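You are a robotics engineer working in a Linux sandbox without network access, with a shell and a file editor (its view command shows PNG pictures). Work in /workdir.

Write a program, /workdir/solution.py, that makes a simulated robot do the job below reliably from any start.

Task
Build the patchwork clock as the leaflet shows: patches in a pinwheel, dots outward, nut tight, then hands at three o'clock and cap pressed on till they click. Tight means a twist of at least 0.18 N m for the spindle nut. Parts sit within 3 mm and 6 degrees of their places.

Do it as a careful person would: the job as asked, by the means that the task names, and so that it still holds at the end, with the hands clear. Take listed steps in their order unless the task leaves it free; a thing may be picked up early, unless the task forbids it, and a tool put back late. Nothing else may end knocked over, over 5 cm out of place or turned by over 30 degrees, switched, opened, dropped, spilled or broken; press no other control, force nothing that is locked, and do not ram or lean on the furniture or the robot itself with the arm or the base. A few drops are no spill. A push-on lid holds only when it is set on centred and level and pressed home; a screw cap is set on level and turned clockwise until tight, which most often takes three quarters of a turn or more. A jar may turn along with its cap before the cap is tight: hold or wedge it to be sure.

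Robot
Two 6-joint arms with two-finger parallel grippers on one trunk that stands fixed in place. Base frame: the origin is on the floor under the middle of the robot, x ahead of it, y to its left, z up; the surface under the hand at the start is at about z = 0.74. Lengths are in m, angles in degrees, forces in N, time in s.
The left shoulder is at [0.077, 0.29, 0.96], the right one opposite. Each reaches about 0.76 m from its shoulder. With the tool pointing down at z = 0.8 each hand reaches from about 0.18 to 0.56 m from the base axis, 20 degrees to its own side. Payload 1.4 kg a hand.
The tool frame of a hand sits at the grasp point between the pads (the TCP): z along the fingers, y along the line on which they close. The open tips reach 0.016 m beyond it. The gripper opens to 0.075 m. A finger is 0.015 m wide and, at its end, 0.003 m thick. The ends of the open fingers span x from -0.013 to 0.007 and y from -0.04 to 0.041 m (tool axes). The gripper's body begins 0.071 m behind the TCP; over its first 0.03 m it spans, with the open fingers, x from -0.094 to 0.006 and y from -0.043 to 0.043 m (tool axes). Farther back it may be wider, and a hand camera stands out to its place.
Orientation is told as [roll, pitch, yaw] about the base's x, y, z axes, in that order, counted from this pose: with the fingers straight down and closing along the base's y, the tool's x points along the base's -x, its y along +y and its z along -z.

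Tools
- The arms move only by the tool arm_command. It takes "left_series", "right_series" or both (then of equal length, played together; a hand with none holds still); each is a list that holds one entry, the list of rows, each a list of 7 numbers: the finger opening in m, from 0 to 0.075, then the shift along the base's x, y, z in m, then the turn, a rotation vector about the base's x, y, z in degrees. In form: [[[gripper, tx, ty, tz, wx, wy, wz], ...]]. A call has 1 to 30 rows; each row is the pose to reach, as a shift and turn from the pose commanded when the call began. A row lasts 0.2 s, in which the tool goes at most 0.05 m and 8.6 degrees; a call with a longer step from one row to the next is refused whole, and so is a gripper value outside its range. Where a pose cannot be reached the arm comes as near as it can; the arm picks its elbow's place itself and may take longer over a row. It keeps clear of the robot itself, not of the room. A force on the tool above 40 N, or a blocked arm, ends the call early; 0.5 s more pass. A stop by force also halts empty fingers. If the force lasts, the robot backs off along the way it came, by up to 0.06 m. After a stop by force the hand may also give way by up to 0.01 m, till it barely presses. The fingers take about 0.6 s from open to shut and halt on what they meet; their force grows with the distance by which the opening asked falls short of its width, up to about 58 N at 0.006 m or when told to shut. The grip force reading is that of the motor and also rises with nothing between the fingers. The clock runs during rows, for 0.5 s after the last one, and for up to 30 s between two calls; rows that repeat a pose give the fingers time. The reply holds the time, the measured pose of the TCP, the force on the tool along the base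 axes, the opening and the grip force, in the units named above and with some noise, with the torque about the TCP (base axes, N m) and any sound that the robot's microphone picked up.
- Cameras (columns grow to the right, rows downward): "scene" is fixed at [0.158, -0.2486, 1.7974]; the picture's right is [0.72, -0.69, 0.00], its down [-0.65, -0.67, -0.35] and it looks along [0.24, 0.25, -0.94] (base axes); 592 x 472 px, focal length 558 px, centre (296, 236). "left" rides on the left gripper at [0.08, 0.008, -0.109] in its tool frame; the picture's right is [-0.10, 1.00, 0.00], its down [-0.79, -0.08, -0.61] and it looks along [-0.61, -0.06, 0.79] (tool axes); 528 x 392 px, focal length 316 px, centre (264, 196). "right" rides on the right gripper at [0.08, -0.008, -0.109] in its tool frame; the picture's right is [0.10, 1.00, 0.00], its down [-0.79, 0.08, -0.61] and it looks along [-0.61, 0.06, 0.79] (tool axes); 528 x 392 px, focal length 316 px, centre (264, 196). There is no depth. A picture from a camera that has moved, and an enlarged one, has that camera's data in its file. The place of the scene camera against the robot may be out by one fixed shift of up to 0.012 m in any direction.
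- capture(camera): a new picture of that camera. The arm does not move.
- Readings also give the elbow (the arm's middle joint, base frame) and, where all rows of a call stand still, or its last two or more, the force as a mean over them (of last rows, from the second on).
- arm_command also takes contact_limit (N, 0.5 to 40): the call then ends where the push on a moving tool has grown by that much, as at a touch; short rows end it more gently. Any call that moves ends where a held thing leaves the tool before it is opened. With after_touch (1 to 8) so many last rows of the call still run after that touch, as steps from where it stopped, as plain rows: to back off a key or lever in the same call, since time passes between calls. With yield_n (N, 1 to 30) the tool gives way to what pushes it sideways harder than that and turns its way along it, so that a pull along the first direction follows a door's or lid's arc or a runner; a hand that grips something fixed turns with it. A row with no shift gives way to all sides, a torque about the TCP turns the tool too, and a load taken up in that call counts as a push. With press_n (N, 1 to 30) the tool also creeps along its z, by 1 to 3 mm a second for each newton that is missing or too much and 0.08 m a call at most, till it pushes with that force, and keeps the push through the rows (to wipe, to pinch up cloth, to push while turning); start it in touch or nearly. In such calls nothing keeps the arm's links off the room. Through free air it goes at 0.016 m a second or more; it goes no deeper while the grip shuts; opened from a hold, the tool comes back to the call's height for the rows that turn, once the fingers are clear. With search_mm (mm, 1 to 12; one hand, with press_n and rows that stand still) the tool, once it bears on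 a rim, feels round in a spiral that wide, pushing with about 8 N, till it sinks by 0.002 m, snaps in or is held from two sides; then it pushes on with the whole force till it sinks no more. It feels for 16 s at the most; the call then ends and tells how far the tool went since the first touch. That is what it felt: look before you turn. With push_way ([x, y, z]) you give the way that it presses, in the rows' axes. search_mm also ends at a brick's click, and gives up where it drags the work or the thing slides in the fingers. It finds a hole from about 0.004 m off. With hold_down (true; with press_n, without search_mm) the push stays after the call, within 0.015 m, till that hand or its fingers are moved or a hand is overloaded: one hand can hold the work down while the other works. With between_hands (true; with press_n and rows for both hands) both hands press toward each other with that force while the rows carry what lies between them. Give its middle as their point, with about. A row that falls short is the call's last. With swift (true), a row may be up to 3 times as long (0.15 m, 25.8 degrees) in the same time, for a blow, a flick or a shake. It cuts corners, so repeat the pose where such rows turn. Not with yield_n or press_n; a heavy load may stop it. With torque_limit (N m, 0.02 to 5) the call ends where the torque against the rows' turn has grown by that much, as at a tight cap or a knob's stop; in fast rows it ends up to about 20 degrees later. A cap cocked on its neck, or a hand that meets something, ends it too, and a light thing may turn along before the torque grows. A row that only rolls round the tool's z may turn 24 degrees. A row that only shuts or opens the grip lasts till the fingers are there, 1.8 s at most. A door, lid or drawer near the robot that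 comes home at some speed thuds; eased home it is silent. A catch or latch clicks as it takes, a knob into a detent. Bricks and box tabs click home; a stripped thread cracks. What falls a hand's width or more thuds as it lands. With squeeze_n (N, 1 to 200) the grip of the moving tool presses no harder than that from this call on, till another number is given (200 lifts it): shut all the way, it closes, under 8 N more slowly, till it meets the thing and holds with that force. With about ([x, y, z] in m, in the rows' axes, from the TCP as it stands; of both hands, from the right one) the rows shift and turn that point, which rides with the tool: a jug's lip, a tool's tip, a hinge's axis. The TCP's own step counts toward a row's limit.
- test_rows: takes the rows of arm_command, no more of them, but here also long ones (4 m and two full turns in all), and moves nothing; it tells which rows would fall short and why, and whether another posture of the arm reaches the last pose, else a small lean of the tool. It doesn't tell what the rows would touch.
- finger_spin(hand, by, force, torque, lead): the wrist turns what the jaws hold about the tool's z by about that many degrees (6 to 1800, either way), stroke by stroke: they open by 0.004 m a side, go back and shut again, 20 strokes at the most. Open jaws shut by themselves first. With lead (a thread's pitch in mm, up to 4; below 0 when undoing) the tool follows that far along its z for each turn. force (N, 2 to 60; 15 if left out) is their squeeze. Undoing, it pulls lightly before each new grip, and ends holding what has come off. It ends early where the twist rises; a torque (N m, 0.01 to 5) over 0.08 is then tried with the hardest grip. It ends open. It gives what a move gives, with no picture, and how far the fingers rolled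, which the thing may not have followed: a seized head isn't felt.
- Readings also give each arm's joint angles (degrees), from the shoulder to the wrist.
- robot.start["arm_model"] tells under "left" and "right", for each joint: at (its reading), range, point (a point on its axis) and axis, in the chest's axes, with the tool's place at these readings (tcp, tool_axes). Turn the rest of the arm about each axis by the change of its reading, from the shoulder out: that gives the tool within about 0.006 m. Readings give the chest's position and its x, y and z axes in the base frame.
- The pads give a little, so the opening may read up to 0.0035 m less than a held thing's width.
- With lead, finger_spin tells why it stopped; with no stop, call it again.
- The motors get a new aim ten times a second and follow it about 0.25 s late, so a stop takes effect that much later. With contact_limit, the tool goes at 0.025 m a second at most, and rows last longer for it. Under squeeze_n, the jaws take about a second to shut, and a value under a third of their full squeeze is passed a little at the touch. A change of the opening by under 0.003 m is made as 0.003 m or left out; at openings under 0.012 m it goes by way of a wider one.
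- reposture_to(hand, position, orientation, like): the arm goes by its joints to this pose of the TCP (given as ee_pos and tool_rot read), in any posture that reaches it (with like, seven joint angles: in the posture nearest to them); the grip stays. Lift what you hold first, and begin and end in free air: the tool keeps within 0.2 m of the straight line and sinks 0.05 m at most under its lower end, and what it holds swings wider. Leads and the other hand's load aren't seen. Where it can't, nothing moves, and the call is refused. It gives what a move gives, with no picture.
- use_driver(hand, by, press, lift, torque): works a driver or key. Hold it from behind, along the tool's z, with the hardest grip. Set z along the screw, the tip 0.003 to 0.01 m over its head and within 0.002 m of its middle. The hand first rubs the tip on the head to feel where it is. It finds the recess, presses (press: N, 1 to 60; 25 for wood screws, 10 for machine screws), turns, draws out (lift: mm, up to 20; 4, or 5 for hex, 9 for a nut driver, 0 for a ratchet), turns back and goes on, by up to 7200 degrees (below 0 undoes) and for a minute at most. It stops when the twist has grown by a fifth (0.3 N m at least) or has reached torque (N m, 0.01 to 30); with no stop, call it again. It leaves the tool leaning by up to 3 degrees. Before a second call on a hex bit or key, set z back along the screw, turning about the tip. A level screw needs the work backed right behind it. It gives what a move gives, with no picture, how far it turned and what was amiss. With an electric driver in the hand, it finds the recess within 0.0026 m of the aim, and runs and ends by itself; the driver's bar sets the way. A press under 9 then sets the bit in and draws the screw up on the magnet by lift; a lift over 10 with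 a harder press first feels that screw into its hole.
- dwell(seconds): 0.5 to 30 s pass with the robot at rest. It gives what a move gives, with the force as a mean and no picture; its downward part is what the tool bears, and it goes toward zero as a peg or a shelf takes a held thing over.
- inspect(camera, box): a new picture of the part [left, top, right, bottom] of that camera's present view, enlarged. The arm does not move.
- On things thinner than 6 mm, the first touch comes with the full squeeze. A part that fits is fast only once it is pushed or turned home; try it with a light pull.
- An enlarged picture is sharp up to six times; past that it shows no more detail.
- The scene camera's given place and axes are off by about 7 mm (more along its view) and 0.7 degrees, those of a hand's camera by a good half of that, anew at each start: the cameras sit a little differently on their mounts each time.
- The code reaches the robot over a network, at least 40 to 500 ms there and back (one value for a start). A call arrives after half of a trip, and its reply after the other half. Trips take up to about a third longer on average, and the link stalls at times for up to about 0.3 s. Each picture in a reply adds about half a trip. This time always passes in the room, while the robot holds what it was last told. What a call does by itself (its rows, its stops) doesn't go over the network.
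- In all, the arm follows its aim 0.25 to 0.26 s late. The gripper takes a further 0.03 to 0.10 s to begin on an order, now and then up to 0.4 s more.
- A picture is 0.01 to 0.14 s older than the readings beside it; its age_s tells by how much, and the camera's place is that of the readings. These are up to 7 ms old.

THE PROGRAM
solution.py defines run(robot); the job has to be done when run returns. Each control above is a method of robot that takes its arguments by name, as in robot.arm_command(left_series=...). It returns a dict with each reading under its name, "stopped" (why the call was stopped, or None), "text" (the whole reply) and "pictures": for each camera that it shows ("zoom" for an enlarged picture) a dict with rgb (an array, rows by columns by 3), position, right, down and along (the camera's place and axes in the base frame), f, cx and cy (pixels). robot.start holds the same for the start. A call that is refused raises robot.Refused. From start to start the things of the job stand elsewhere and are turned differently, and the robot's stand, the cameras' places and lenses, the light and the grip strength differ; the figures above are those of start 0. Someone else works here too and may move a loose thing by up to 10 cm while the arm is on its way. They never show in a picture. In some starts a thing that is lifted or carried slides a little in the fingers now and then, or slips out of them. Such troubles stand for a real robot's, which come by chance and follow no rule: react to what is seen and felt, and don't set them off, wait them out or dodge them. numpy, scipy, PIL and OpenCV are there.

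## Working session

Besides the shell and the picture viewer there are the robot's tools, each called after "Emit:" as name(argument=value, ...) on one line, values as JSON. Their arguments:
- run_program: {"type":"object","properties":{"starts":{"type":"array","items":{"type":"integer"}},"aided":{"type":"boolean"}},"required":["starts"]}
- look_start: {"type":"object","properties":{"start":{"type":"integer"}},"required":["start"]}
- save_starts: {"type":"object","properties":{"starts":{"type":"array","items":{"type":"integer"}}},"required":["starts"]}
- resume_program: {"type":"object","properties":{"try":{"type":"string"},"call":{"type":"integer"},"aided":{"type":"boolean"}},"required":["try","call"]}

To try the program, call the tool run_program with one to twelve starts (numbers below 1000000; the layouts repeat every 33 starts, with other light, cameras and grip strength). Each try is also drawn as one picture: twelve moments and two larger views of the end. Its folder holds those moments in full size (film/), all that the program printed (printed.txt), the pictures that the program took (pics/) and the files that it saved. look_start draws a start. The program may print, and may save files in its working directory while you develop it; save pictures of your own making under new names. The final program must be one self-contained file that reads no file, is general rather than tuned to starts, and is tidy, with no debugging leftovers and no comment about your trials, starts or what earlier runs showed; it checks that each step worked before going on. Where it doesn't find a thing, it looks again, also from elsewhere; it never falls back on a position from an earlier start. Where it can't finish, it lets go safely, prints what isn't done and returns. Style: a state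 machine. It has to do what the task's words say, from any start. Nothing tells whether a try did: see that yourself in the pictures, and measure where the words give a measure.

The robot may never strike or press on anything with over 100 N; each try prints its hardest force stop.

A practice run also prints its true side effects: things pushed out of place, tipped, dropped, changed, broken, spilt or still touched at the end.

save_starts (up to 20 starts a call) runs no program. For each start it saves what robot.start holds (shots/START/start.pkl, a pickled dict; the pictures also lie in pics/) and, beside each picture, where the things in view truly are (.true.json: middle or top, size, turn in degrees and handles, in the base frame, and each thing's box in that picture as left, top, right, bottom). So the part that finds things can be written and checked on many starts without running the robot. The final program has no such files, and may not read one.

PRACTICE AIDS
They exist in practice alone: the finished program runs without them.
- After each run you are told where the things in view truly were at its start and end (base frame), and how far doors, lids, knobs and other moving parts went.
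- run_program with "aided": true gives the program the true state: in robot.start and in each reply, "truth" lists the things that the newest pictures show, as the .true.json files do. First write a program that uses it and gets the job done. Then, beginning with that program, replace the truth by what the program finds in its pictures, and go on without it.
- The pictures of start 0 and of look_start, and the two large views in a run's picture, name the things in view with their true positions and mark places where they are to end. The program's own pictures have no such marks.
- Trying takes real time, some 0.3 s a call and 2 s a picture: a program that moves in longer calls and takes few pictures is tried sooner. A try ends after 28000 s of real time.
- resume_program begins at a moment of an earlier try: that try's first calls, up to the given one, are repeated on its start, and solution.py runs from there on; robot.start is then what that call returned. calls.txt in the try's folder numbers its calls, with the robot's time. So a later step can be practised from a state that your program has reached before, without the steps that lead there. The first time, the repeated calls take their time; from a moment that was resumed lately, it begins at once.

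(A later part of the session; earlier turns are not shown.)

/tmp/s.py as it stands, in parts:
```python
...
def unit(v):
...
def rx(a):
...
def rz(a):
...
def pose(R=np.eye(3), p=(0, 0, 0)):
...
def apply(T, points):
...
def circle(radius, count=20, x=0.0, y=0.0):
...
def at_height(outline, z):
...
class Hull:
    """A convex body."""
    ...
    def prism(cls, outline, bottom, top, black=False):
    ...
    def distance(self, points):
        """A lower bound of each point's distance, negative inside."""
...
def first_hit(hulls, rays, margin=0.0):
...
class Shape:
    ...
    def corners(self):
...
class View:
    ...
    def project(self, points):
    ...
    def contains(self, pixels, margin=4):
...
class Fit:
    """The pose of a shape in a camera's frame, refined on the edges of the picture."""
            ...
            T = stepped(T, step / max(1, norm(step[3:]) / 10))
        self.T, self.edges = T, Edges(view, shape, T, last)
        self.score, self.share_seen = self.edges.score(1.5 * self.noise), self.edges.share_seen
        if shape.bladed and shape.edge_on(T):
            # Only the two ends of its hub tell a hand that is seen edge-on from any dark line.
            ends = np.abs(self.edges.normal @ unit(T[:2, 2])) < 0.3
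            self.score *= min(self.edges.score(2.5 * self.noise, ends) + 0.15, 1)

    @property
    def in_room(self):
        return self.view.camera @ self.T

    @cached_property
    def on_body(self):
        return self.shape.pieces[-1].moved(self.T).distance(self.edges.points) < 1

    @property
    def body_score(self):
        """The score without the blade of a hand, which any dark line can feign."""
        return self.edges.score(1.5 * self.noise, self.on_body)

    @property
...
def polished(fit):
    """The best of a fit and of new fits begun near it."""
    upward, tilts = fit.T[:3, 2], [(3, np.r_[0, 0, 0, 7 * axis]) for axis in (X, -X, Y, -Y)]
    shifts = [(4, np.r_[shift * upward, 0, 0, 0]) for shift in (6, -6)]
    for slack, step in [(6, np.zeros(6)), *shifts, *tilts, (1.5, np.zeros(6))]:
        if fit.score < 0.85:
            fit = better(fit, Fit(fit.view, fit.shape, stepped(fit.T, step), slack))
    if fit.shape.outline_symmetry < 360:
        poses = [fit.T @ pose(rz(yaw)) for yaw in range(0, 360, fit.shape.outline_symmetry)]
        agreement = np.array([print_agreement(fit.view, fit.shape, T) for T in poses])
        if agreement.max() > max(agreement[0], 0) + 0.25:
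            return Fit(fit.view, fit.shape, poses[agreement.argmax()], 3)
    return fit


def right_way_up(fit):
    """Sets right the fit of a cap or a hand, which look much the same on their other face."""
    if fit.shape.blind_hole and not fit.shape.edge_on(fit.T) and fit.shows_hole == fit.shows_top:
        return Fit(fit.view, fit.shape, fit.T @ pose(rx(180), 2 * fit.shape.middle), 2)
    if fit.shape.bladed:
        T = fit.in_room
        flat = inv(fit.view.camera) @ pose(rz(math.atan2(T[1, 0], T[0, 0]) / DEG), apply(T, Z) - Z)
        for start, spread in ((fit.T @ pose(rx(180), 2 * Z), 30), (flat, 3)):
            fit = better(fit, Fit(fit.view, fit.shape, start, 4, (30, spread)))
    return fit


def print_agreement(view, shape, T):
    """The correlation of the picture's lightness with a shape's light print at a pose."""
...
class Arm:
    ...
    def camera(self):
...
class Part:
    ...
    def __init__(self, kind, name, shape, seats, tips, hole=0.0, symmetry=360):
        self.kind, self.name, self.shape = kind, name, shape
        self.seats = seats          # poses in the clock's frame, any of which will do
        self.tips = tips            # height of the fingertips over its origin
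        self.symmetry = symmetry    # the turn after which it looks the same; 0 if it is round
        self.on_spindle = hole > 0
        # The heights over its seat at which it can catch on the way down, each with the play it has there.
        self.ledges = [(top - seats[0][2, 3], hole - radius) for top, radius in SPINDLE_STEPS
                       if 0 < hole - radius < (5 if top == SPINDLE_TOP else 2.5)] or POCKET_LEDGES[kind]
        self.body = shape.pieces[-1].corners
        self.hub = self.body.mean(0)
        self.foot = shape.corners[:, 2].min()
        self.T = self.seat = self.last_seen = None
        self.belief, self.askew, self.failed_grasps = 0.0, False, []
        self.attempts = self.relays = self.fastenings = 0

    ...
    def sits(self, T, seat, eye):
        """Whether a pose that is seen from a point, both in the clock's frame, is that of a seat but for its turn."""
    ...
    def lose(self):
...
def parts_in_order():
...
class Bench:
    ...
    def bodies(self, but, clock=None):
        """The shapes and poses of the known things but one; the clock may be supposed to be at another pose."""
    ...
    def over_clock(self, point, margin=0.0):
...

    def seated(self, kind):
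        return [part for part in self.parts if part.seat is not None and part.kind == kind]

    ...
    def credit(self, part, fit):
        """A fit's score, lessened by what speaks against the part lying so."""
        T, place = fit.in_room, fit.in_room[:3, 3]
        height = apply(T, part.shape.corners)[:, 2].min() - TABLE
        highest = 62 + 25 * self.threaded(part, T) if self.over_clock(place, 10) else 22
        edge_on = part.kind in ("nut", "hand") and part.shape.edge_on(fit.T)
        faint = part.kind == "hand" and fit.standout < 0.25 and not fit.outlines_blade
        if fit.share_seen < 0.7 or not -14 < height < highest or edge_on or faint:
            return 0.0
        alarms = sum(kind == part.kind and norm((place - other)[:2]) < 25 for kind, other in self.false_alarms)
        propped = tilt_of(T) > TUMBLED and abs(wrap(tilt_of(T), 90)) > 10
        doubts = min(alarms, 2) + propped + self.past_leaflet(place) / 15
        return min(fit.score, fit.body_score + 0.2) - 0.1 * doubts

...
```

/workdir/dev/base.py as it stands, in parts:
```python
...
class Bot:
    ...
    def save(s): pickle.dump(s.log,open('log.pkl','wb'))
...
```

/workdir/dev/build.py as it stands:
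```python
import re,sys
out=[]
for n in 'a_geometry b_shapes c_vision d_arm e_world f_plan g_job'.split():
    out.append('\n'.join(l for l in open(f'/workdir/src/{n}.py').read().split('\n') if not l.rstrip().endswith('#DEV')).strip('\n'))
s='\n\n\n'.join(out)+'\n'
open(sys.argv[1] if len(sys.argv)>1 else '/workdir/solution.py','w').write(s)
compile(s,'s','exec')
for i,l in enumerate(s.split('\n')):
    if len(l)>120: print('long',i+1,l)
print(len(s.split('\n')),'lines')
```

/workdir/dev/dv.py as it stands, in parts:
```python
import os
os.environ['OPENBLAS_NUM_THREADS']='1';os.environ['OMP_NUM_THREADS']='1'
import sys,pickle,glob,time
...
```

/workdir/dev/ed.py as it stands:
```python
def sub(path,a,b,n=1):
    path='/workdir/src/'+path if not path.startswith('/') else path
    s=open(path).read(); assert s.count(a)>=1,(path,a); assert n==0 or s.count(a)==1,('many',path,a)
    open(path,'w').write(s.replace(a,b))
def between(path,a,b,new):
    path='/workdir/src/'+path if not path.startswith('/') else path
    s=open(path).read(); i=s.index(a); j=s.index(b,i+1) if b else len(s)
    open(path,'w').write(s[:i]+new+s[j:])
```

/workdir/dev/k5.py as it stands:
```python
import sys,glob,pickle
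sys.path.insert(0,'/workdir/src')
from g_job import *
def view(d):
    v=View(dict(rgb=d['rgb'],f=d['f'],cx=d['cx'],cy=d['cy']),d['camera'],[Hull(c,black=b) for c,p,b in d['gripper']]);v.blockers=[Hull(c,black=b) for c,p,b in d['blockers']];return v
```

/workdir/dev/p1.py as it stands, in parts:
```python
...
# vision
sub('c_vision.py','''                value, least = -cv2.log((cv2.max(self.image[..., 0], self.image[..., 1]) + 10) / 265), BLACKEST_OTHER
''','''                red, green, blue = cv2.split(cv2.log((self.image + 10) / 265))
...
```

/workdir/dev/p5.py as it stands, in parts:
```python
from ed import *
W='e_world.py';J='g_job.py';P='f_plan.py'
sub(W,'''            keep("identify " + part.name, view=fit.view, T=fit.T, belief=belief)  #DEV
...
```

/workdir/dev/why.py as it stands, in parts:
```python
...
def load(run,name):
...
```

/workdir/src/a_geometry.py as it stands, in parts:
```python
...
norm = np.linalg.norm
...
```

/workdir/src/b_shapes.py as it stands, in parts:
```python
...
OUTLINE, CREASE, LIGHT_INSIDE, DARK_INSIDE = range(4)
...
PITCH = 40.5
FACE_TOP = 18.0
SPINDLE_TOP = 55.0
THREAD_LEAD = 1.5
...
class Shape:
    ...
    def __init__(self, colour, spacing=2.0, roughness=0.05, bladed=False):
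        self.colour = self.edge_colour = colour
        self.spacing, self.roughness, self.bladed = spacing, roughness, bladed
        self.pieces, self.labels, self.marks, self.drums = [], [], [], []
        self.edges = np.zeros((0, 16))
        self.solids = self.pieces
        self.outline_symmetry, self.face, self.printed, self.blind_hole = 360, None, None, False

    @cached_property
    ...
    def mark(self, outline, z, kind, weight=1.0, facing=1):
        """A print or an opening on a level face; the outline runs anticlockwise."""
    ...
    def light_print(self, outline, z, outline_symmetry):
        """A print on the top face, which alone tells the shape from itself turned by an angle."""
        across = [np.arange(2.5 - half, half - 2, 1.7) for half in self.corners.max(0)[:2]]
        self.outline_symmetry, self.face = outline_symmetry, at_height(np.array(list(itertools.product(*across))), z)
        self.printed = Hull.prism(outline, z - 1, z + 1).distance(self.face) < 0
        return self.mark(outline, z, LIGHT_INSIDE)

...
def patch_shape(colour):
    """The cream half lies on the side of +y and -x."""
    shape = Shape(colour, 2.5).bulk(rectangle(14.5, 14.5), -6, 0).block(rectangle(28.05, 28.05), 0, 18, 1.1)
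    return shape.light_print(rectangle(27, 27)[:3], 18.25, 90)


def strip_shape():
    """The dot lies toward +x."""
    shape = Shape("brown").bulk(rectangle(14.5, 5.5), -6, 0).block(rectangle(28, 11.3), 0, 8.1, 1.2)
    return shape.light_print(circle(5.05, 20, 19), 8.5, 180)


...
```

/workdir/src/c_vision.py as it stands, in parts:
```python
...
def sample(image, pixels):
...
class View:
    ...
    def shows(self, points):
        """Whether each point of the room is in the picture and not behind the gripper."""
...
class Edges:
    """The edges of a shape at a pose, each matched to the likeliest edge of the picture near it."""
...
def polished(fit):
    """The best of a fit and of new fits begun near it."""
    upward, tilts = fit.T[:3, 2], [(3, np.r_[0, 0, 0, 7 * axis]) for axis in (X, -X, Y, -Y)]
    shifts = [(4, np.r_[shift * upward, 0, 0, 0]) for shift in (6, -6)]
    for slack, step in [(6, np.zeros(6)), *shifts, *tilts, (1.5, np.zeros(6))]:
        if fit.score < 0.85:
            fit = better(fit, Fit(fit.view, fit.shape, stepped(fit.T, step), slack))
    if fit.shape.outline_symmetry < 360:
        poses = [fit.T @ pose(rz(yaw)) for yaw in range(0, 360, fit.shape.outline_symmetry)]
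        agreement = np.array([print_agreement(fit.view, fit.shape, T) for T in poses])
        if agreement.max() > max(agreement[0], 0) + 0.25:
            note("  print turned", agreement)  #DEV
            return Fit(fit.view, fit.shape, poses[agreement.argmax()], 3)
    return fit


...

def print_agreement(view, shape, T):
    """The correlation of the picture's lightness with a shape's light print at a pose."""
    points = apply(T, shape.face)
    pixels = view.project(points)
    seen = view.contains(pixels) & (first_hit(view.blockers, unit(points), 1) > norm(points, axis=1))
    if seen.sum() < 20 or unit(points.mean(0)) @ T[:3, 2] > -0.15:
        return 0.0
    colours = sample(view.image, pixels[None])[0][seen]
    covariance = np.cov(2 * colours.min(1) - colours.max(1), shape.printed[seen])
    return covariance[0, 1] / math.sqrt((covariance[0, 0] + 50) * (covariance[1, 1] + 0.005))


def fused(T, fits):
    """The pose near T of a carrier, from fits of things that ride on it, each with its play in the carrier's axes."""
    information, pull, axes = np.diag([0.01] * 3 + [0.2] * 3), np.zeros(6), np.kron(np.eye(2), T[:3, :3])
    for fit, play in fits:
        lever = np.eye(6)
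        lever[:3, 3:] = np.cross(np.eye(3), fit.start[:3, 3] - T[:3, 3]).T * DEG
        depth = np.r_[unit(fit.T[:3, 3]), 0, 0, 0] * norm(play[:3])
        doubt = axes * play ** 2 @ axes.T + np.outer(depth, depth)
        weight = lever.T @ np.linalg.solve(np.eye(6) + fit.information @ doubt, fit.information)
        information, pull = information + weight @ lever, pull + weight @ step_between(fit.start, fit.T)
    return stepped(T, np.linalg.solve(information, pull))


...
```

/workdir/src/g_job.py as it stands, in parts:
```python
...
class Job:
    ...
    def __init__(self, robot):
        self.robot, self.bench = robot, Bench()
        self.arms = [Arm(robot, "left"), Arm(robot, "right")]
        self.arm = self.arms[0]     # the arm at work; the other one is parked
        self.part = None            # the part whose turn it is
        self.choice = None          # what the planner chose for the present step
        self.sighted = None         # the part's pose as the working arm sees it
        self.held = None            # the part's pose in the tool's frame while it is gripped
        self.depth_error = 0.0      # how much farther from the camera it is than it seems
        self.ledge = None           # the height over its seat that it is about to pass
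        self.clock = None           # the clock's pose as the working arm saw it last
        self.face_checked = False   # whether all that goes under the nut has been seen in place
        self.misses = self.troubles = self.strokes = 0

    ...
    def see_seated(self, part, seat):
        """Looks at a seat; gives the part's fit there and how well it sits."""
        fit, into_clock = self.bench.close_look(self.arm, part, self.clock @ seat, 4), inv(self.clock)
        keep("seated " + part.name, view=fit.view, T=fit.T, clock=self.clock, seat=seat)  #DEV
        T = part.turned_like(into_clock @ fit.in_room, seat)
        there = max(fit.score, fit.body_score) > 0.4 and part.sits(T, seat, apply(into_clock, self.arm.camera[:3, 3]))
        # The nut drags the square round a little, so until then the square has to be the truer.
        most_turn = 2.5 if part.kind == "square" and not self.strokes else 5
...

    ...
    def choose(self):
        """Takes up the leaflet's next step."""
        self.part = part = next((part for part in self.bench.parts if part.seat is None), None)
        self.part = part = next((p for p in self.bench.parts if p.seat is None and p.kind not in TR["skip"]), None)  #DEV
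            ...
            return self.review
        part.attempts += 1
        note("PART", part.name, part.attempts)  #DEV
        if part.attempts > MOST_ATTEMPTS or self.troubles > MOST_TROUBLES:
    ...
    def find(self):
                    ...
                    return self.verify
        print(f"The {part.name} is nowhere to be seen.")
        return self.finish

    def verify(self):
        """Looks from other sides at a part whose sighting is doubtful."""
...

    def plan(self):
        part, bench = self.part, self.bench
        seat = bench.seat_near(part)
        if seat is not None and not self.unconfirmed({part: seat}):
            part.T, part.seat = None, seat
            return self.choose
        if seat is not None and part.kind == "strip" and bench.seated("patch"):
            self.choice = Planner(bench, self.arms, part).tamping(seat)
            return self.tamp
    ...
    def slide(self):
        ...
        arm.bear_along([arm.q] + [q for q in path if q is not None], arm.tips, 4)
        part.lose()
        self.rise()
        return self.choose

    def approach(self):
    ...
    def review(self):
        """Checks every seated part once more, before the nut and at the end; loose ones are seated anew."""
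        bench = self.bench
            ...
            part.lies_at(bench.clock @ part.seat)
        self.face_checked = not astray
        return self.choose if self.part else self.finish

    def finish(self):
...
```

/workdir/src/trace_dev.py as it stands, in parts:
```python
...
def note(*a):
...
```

View /workdir/dev/m1.png

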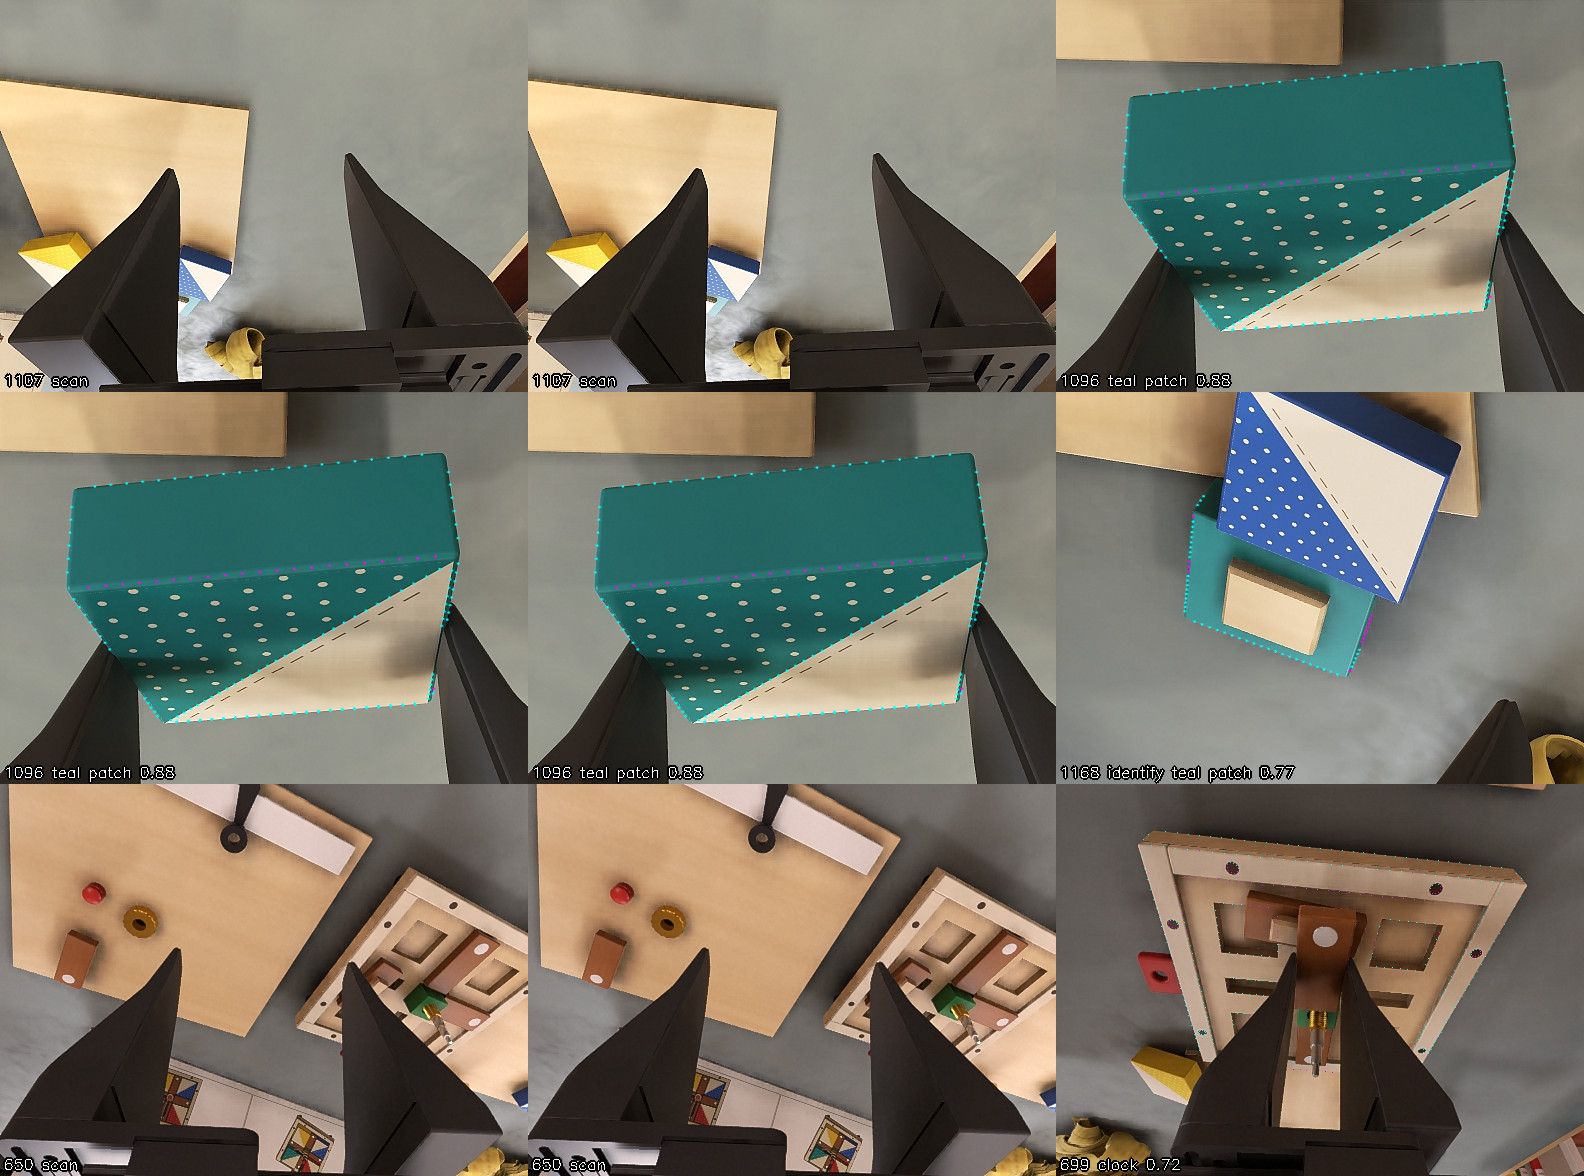

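```bash
cd /workdir/dev; cat > k7.py <<'E'
import os
os.environ['OPENBLAS_NUM_THREADS']='1'
from k5 import *
P={p.name.replace(' ','-'):p for p in parts_in_order()}
def vis(v,s,T):
    pts=apply(T,s.face[s.printed]);return (v.contains(v.project(pts))&(first_hit(v.blockers,unit(pts),1)>norm(pts,axis=1))).mean()
for what in ('seated-strip','seated-*patch','identify-strip','identify-*patch'):
  R=[]
  for f in sorted(glob.glob(f'/workdir/runs/0[45]*/keep/*{what}*')):
    d=pickle.load(open(f,'rb'))
    if d.get('belief',1)<0.55: continue
    s=[p for n,p in P.items() if n in f][0].shape;v=view(d['view']);T=d['T']
    if unit(T[:3,3])@T[:3,2]>-0.15: continue
    R.append((round(float(print_agreement(v,s,T)),2),round(float(vis(v,s,T)),1),round(float(unit(T[:3,3])@T[:3,2]),1),f.split('/')[3][1:3]+'/'+f.split('start')[1][:13].replace('/keep','')))
  R.sort();print(what,len(R));print(*R[:22]);print([r[0] for r in R[22::len(R)//12]])
E
python3 k7.py
```

```text
seated-strip 99
(-0.24, 1.0, -0.9, '51/161/1637') (-0.22, 1.0, -0.8, '51/161/1624') (-0.09, 1.0, -0.9, '51/161/1122') (0.14, 1.0, -0.8, '51/161/0662') (0.77, 1.0, -0.7, '51/157/1518') (0.88, 1.0, -0.6, '51/156/1369') (0.89, 1.0, -0.9, '51/156/1359') (0.89, 1.0, -0.9, '51/157/1041') (0.9, 0.8, -0.6, '51/156/2384') (0.9, 1.0, -1.0, '51/157/1030') (0.9, 1.0, -1.0, '51/157/1489') (0.9, 1.0, -0.9, '51/157/1505') (0.9, 1.0, -0.8, '45/152/1036') (0.91, 1.0, -0.9, '45/152/1035') (0.91, 1.0, -0.9, '45/152/1520') (0.91, 1.0, -0.9, '51/156/2370') (0.91, 1.0, -0.8, '51/157/0689') (0.92, 1.0, -1.0, '51/157/1511') (0.92, 1.0, -0.9, '45/152/1033') (0.92, 1.0, -0.9, '45/152/1518') (0.92, 1.0, -0.9, '51/156/2368') (0.92, 1.0, -0.9, '51/160/1675')
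[0.92, 0.93, 0.93, 0.93, 0.94, 0.94, 0.94, 0.94, 0.94, 0.95]
seated-*patch 78
(0.86, 0.8, -0.8, '51/156/2373') (0.87, 0.9, -0.8, '51/157/1494') (0.87, 1.0, -0.8, '51/156/1451') (0.88, 0.9, -0.9, '45/152/1523') (0.88, 0.9, -0.7, '51/156/1362') (0.88, 1.0, -0.9, '51/156/1352') (0.88, 1.0, -0.9, '51/156/1364') (0.88, 1.0, -0.9, '51/156/2375') (0.89, 0.8, -0.9, '51/156/1453') (0.89, 0.9, -0.8, '51/156/1041') (0.89, 1.0, -0.9, '45/152/1028') (0.9, 0.8, -0.8, '51/160/1678') (0.9, 1.0, -0.9, '45/150/1013') (0.9, 1.0, -0.9, '45/152/1040') (0.9, 1.0, -0.9, '45/152/1525') (0.9, 1.0, -0.9, '51/161/1115') (0.91, 0.9, -0.9, '45/152/1038') (0.91, 1.0, -0.9, '45/152/0765') (0.91, 1.0, -0.9, '51/157/1506') (0.91, 1.0, -0.9, '51/161/1127') (0.91, 1.0, -0.8, '45/150/1025') (0.91, 1.0, -0.8, '45/151/0612')
[0.91, 0.92, 0.92, 0.93, 0.93, 0.93, 0.94, 0.94, 0.94, 0.95]
identify-strip 129
(-0.33, 1.0, -0.7, '51/161/0415') (-0.29, 1.0, -0.8, '45/155/0436') (-0.22, 1.0, -1.0, '51/160/0448') (-0.21, 1.0, -1.0, '51/159/0671') (-0.21, 1.0, -1.0, '51/160/0448') (-0.15, 1.0, -0.6, '51/159/0080') (-0.1, 1.0, -0.9, '51/161/0593') (-0.07, 1.0, -0.9, '51/160/0459') (-0.05, 1.0, -0.9, '51/161/0271') (-0.04, 1.0, -0.9, '51/161/0446') (-0.03, 0.5, -0.4, '45/154/0629') (-0.03, 1.0, -0.9, '51/161/0599') (-0.02, 1.0, -0.7, '51/161/0418') (-0.01, 0.2, -0.7, '45/154/0492') (-0.01, 0.6, -0.7, '45/154/0492') (0.0, 0.0, -0.2, '51/158/0514') (0.0, 1.0, -0.2, '45/155/0286') (0.0, 1.0, -0.2, '51/160/0490') (0.01, 1.0, -0.8, '45/154/0135') (0.19, 1.0, -0.7, '51/157/0609') (0.35, 1.0, -0.8, '45/154/0422') (0.42, 1.0, -0.6, '51/157/0621')
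[0.46, 0.86, 0.9, 0.91, 0.92, 0.92, 0.93, 0.93, 0.93, 0.94, 0.94]
identify-*patch 122
(-0.13, 1.0, -0.9, '45/152/0904') (-0.1, 0.9, -1.0, '45/150/0637') (-0.01, 1.0, -1.0, '47/155/0816') (0.31, 1.0, -0.6, '45/151/0648') (0.87, 1.0, -0.9, '51/156/1271') (0.87, 1.0, -0.9, '51/156/1271') (0.9, 0.6, -0.9, '45/154/0114') (0.91, 0.3, -0.8, '51/161/0094') (0.91, 1.0, -1.0, '45/154/0076') (0.91, 1.0, -0.9, '51/156/1163') (0.91, 1.0, -0.9, '51/156/1163') (0.91, 1.0, -0.8, '51/160/0730') (0.91, 1.0, -0.8, '51/160/0730') (0.92, 1.0, -1.0, '45/151/0096') (0.92, 1.0, -0.9, '45/150/0075') (0.92, 1.0, -0.9, '45/155/0091') (0.92, 1.0, -0.9, '45/155/0110') (0.92, 1.0, -0.9, '51/156/1166') (0.92, 1.0, -0.9, '51/156/1166') (0.92, 1.0, -0.9, '51/157/0963') (0.92, 1.0, -0.9, '51/157/0963') (0.92, 1.0, -0.9, '51/161/0112')
[0.92, 0.93, 0.93, 0.93, 0.93, 0.94, 0.94, 0.94, 0.94, 0.95]
```

```bash
cd /workdir/dev; python3 - <<'E'
from ed import *
sub('b_shapes.py','''        self.outline_symmetry, self.face, self.printed, self.blind_hole = 360, None, None, False
''','''        self.outline_symmetry, self.blind_hole = 360, False
        self.faces = []  # the normal of each printed face, points on it, and which of them are light
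''')
between('b_shapes.py','''        self.outline_symmetry, self.face = outline_symmetry''','''        return self.mark(outline, z, LIGHT_INSIDE)''','''        grid = np.array(list(itertools.product(*across)))
        printed, tenon = (hull.distance(at_height(grid, -1)) < 0 for hull in (Hull.prism(outline, -2, 0), self.pieces[0]))
        self.faces = [(Z, at_height(grid, z), printed), (-Z, np.c_[grid, -TENON * tenon], tenon)]
        self.outline_symmetry = outline_symmetry
''')
sub('b_shapes.py','''        printed, tenon = (hull.distance(at_height(grid, -1)) < 0 for hull in (Hull.prism(outline, -2, 0), self.pieces[0]))
''','''        printed = Hull.prism(outline, -1, 1).distance(at_height(grid, 0)) < 0
        tenon = self.pieces[0].distance(at_height(grid, -1)) < 0
''')
sub('b_shapes.py','''14.5), -6, 0)''','''14.5), -TENON, 0)''')
sub('b_shapes.py','''5.5), -6, 0)''','''5.5), -TENON, 0)''')
sub('b_shapes.py','''FACE_TOP = 18.0
''','''TENON = 6.0
FACE_TOP = 18.0
''')
between('c_vision.py','''def print_agreement''','''def fused''','''def print_agreement(view, shape, T):
    """The correlation of the picture's lightness with a shape's print or tenon at a pose; nan if neither shows."""
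    for normal, points, light in shape.faces:
        points = apply(T, points)
        pixels = view.project(points)
        seen = view.contains(pixels) & (first_hit(view.blockers, unit(points), 1) > norm(points, axis=1))
        if unit(points.mean(0)) @ T[:3, :3] @ normal < -0.2 and min(seen[light].sum(), seen[~light].sum()) > 8:
            colours = sample(view.image, pixels[None])[0][seen]
            covariance = np.cov(2 * colours.min(1) - colours.max(1), light[seen])
            return covariance[0, 1] / math.sqrt((covariance[0, 0] + 50) * (covariance[1, 1] + 0.005))
    return math.nan


''')
sub('c_vision.py','''agreement = np.array([print''','''agreement = np.nan_to_num([print''')
E
cat > k7.py <<'E'
import os
os.environ['OPENBLAS_NUM_THREADS']='1'
from k5 import *
from PIL import Image
P={p.name.replace(' ','-'):p for p in parts_in_order()}
ims=[]
for what in ('identify-strip','identify-*patch'):
  R=[]
  for f in sorted(glob.glob(f'/workdir/runs/0[45]*/keep/*{what}*')):
    d=pickle.load(open(f,'rb'))
    if d.get('belief',1)<0.5: continue
    s=[p for n,p in P.items() if n in f][0].shape;v=view(d['view']);T=d['T'];a=print_agreement(v,s,T);c=unit(T[:3,3])@T[:3,2]
    if a==a and (c>0 or .15<a<.85): 
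        R.append(round(float(a),2))
        if a<.8:
            im=v.rgb.copy()
            for u in Edges(v,s,T,3).pixels: cv2.circle(im,tuple(int(x) for x in u),2,(0,255,255),-1)
            cv2.putText(im,f"{a:.2f} c{c:.1f} b{d['belief']:.2f}",(3,380),0,1.3,(255,0,255),3);ims.append((a,cv2.resize(im,(220,163),interpolation=cv2.INTER_AREA)))
  print(what,sorted(R))
ims=[i for a,i in sorted(ims,key=lambda e:e[0])][:42];ims+=[ims[0]*0]*(-len(ims)%7)
Image.fromarray(np.vstack([np.hstack(ims[i:i+7]) for i in range(0,len(ims),7)])).save('m1.png')
E
python3 k7.py
```

```text
identify-strip [-0.03, -0.02, -0.02, 0.05, 0.06, 0.18, 0.19, 0.26, 0.35, 0.42, 0.46, 0.47, 0.47, 0.49, 0.54, 0.54, 0.62, 0.64, 0.64, 0.67, 0.68, 0.68, 0.7, 0.71, 0.73, 0.79, 0.8, 0.8, 0.83, 0.83, 0.85, 0.86, 0.87, 0.88, 0.89, 0.92]
identify-*patch [0.04, 0.04, 0.11, 0.31, 0.58, 0.66, 0.7, 0.71, 0.73, 0.73, 0.74, 0.74, 0.76, 0.76, 0.76, 0.76, 0.76, 0.76, 0.76, 0.76, 0.76, 0.76, 0.76, 0.76, 0.76, 0.76, 0.76, 0.76, 0.76, 0.77, 0.77, 0.77, 0.77, 0.77, 0.77, 0.77, 0.78, 0.78, 0.78, 0.78, 0.78, 0.78, 0.78, 0.78, 0.78, 0.78, 0.78, 0.78, 0.78, 0.78, 0.78, 0.78, 0.78, 0.78, 0.78, 0.78, 0.78, 0.78, 0.78, 0.78, 0.78, 0.78, 0.78, 0.78, 0.78, 0.78, 0.78, 0.78, 0.78, 0.78, 0.78, 0.78, 0.78, 0.78, 0.79, 0.79, 0.79, 0.79, 0.79, 0.79, 0.79, 0.79, 0.79, 0.79, 0.79, 0.79, 0.79, 0.79, 0.79, 0.79, 0.8, 0.8, 0.8, 0.8, 0.8, 0.8, 0.8, 0.8, 0.8, 0.8, 0.8, 0.8, 0.8, 0.8, 0.83, 0.85, 0.89, 0.89, 0.89, 0.89, 0.9, 0.9, 0.9, 0.9, 0.9, 0.9, 0.9, 0.9, 0.9, 0.9, 0.9, 0.9, 0.91, 0.91, 0.91, 0.91, 0.91, 0.91, 0.91, 0.91, 0.91, 0.91, 0.91, 0.91, 0.91, 0.91, 0.91, 0.91, 0.91, 0.91, 0.91, 0.91, 0.91, 0.91, 0.91, 0.91, 0.91, 0.91, 0.92, 0.92, 0.92]
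```

View /workdir/dev/m1.png

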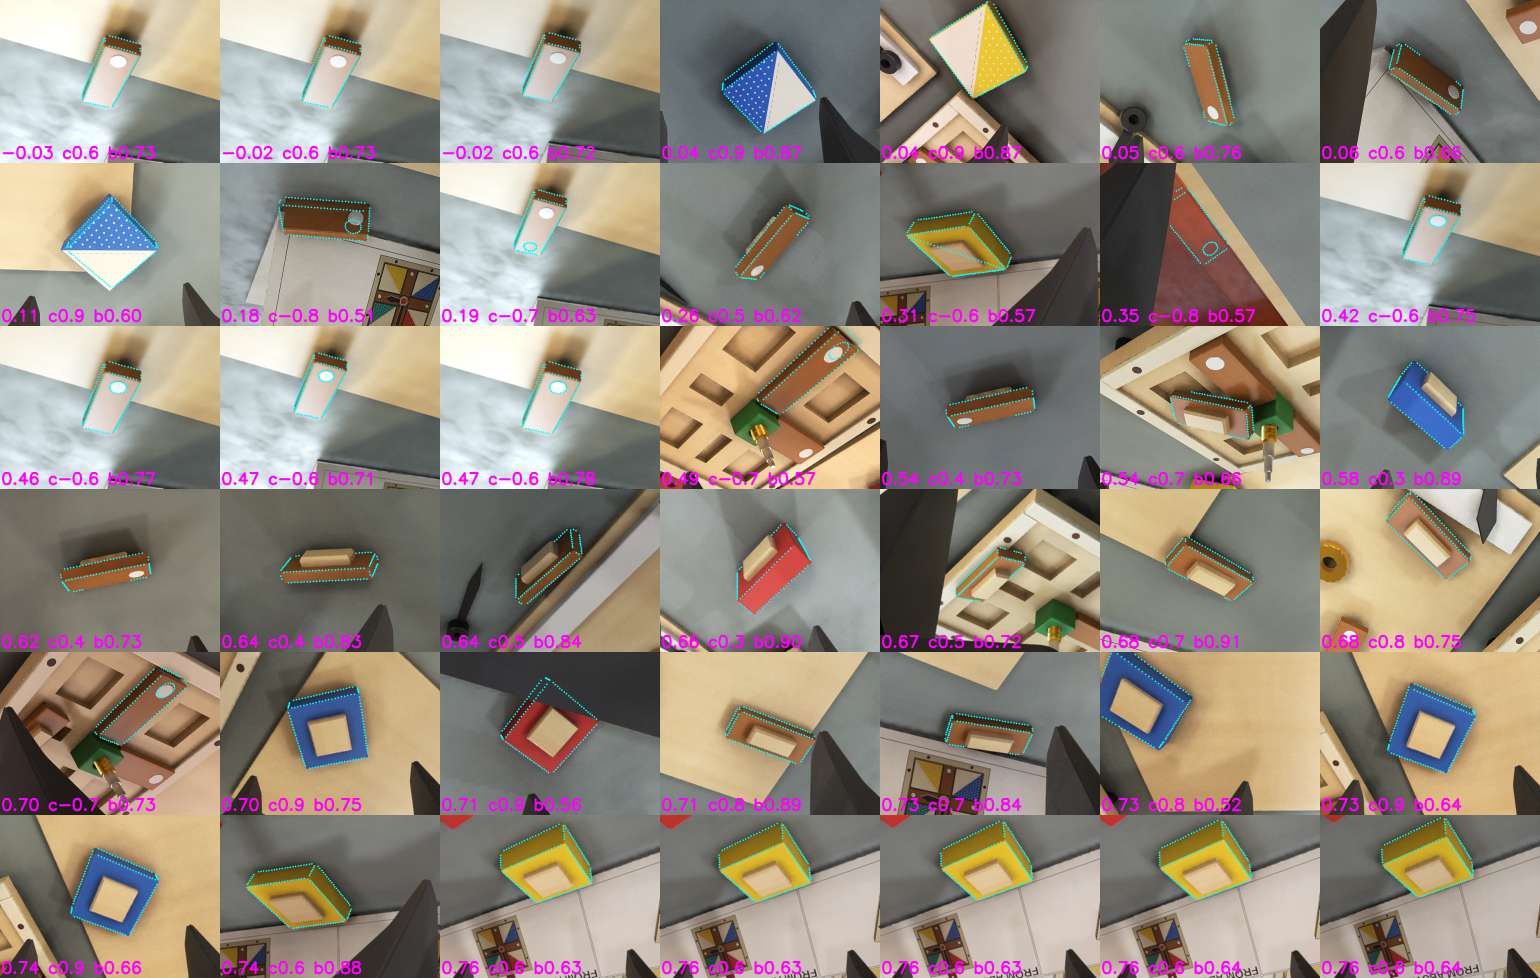

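```bash
cd /workdir/dev; python3 - <<'E'
from ed import *
between('c_vision.py','''    if fit.shape.outline_symmetry < 360:''','''def right_way_up''','''    return turned_by_print(fit) if fit.shape.faces else fit


def turned_by_print(fit):
    """Of the poses that have the same outline as a fit, the one that the print or the tenon clearly speaks for."""
    flips = [np.eye(4), pose(rx(180), Z * fit.shape.corners[:, 2].max())]
    turns = [pose(rz(yaw)) @ flip for flip in flips for yaw in range(0, 360, fit.shape.outline_symmetry)]
    agreement = np.nan_to_num([print_agreement(fit.view, fit.shape, fit.T @ T) - 0.2 * (T[2, 2] < 0) for T in turns])
    if agreement.max() > max(agreement[0], 0.05) + 0.25:
        note("  print turned", agreement)  #DEV
        return Fit(fit.view, fit.shape, fit.T @ turns[agreement.argmax()], 3)
    return fit


''')
sub('c_vision.py','''    @property
    def shows_top(self):''','''    @property
    def lacks_print(self):
        return print_agreement(self.view, self.shape, self.T) < 0.33

    @property
    def shows_top(self):''')
sub('e_world.py','''        if fit.share_seen < 0.7 or not -14 < height < highest or edge_on or faint:
''','''        hidden = fit.share_seen < (0.45 if part.searches else 0.7)
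        taken = any(shape.colour == part.shape.colour and norm(other[:3, 3] - place) < 7
                    for shape, other in self.bodies(part.shape))
        if not -14 < height < highest or edge_on or faint or hidden or taken:
''')
sub('e_world.py','''+ propped + self.past''','''+ propped + 2 * fit.lacks_print + self.past''')
sub('e_world.py','''self.attempts = self.relays =''','''self.attempts = self.searches = self.relays =''')
sub('e_world.py','''    def seated(self, kind):''','''    def next_part(self):
        """The leaflet's next part; of the strips, one that may be lying in the others' way comes first."""
        loose = [part for part in self.parts if part.seat is None]
        if loose and loose[0].kind == "strip":
            return min((part for part in loose if part.kind == "strip"),
                       key=lambda part: (part.searches, -2 if part.T is None else -int(self.over_clock(part.T[:3, 3]))))
        return next(iter(loose), None)

    def seated(self, kind):''')
sub('g_job.py','''        self.face_checked = False   # whether all that goes under the nut has been seen in place
''','''        self.review_due = False     # whether the seated parts have to be checked before the next one is taken
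''')
sub('g_job.py','''        there = max(fit.score, fit.body_score) > 0.4 and part.sits(T, seat, apply(into_clock, self.arm.camera[:3, 3]))
''','''        seen = max(fit.score, fit.body_score) > 0.4 and not fit.lacks_print
        there = seen and part.sits(T, seat, apply(into_clock, self.arm.camera[:3, 3]))
''')
between('g_job.py','''        self.part = part = next((part for part in self.bench.parts if part.seat is None), None)''','''        part.attempts += 1
        note("PART"''','''        last, part = self.part, self.bench.next_part()
        self.part = part
        if part is None:
            return self.review
        self.review_due |= last is not None and last.kind != part.kind and part.kind in ("patch", "nut")
''')
sub('g_job.py','''        print(f"The {part.name} is nowhere to be seen.")
        return self.finish
''','''        print(f"The {part.name} is nowhere to be seen.")
        part.searches += 1
        return self.choose if part.searches < 3 else self.finish
''')
sub('g_job.py','''    def plan(self):
        part, bench = self.part, self.bench
''','''    def plan(self):
        """Decides what has to be done with the part where it is."""
        part, bench = self.part, self.bench
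        if self.review_due:
            return self.review
        if part is not bench.next_part():
            return self.choose
''')
sub('g_job.py','''                part.lose()
            return self.choose
        part.attempts += 1''','''                part.lose()
            self.review_due = True
            return self.choose
        part.attempts += 1''')
sub('g_job.py','''        """Checks every seated part once more, before the nut and at the end; loose ones are seated anew."""''','''        """Checks every seated part once more; those that are out of place are seated anew."""''')
sub('g_job.py','''        self.face_checked = not astray
        return self.choose if self.part else self.finish
''','''        self.review_due = False
        return self.choose if self.part else self.finish
''')
E
grep -n "skip" ../src/*.py | head; python3 build.py /tmp/s.py; ls ../runs/051_start161/ck | grep "^056[56]"; ls ../runs/051_start158/ck | grep "^0639"; ./rs 051_start161 0565_recover 500
```

```text
../src/trace_dev.py:3:TR={'f':None,'calls':0,'t':0,'n':0,'truth':{},'skip':()}
2541 lines
0565_recover.pkl
0566_choose.pkl
0566_find.pkl
0639_recover.pkl
```

```bash
cd /workdir && ls && ls src dev | head -100 && tar czf src_ctx12a.tgz src dev/*.py dev/rs dev/tr && cat solution.py | head -50
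```

```text
dev
pics
runs
shots
solution.py
src
src_c7
src_c8
src_c9
src_ctx10a.tgz
src_ctx11a.tgz
src_ctx11b.tgz
start0
dev:
__pycache__
aimoff.py
base.py
build.py
cal.py
cal2.py
cal3.py
capv.py
cpl.py
devsol.py
dm.py
dv.py
ed.py
k1.pkl
k1.py
k2.py
k3.pkl
k3.py
k4.py
k5.py
k6.py
k7.py
m1.png
m2.png
m3.png
mont.py
mv.py
nutx.py
o1.txt
o2.txt
pick.py
picof.py
plot.py
rng.py
rs
s1.py
show.py
show2.py
spv.py
src_028
st.py
stub_drop.py
stub_full.py
stub_res.py
t1.py
t10.py
t11.py
t12.py
t13.py
t2.py
t3.py
t4.py
t5.py
t6.py
t7.py
t8.py
t9.py
tr
trace.txt
tum.py
v1.py
v2.py
vis.py
why.py
why2.py

src:
__pycache__
a_geometry.py
b_shapes.py
c_vision.py
d_arm.py
e_world.py
f_plan.py
g_job.py
trace_dev.py
import sys; sys.path.insert(0,'/workdir/dev')
from devsol import *
def run(robot):
    S={}
    def hook(job,state):
        S.setdefault('p',job.part);S.setdefault('c',TR['calls'])
        if S['p'].seat is not None or TR['calls']>S['c']+500: raise StopIteration
    main(robot,resume='/workdir/runs/051_start161/ck/0565_recover.pkl',hook=hook)
```

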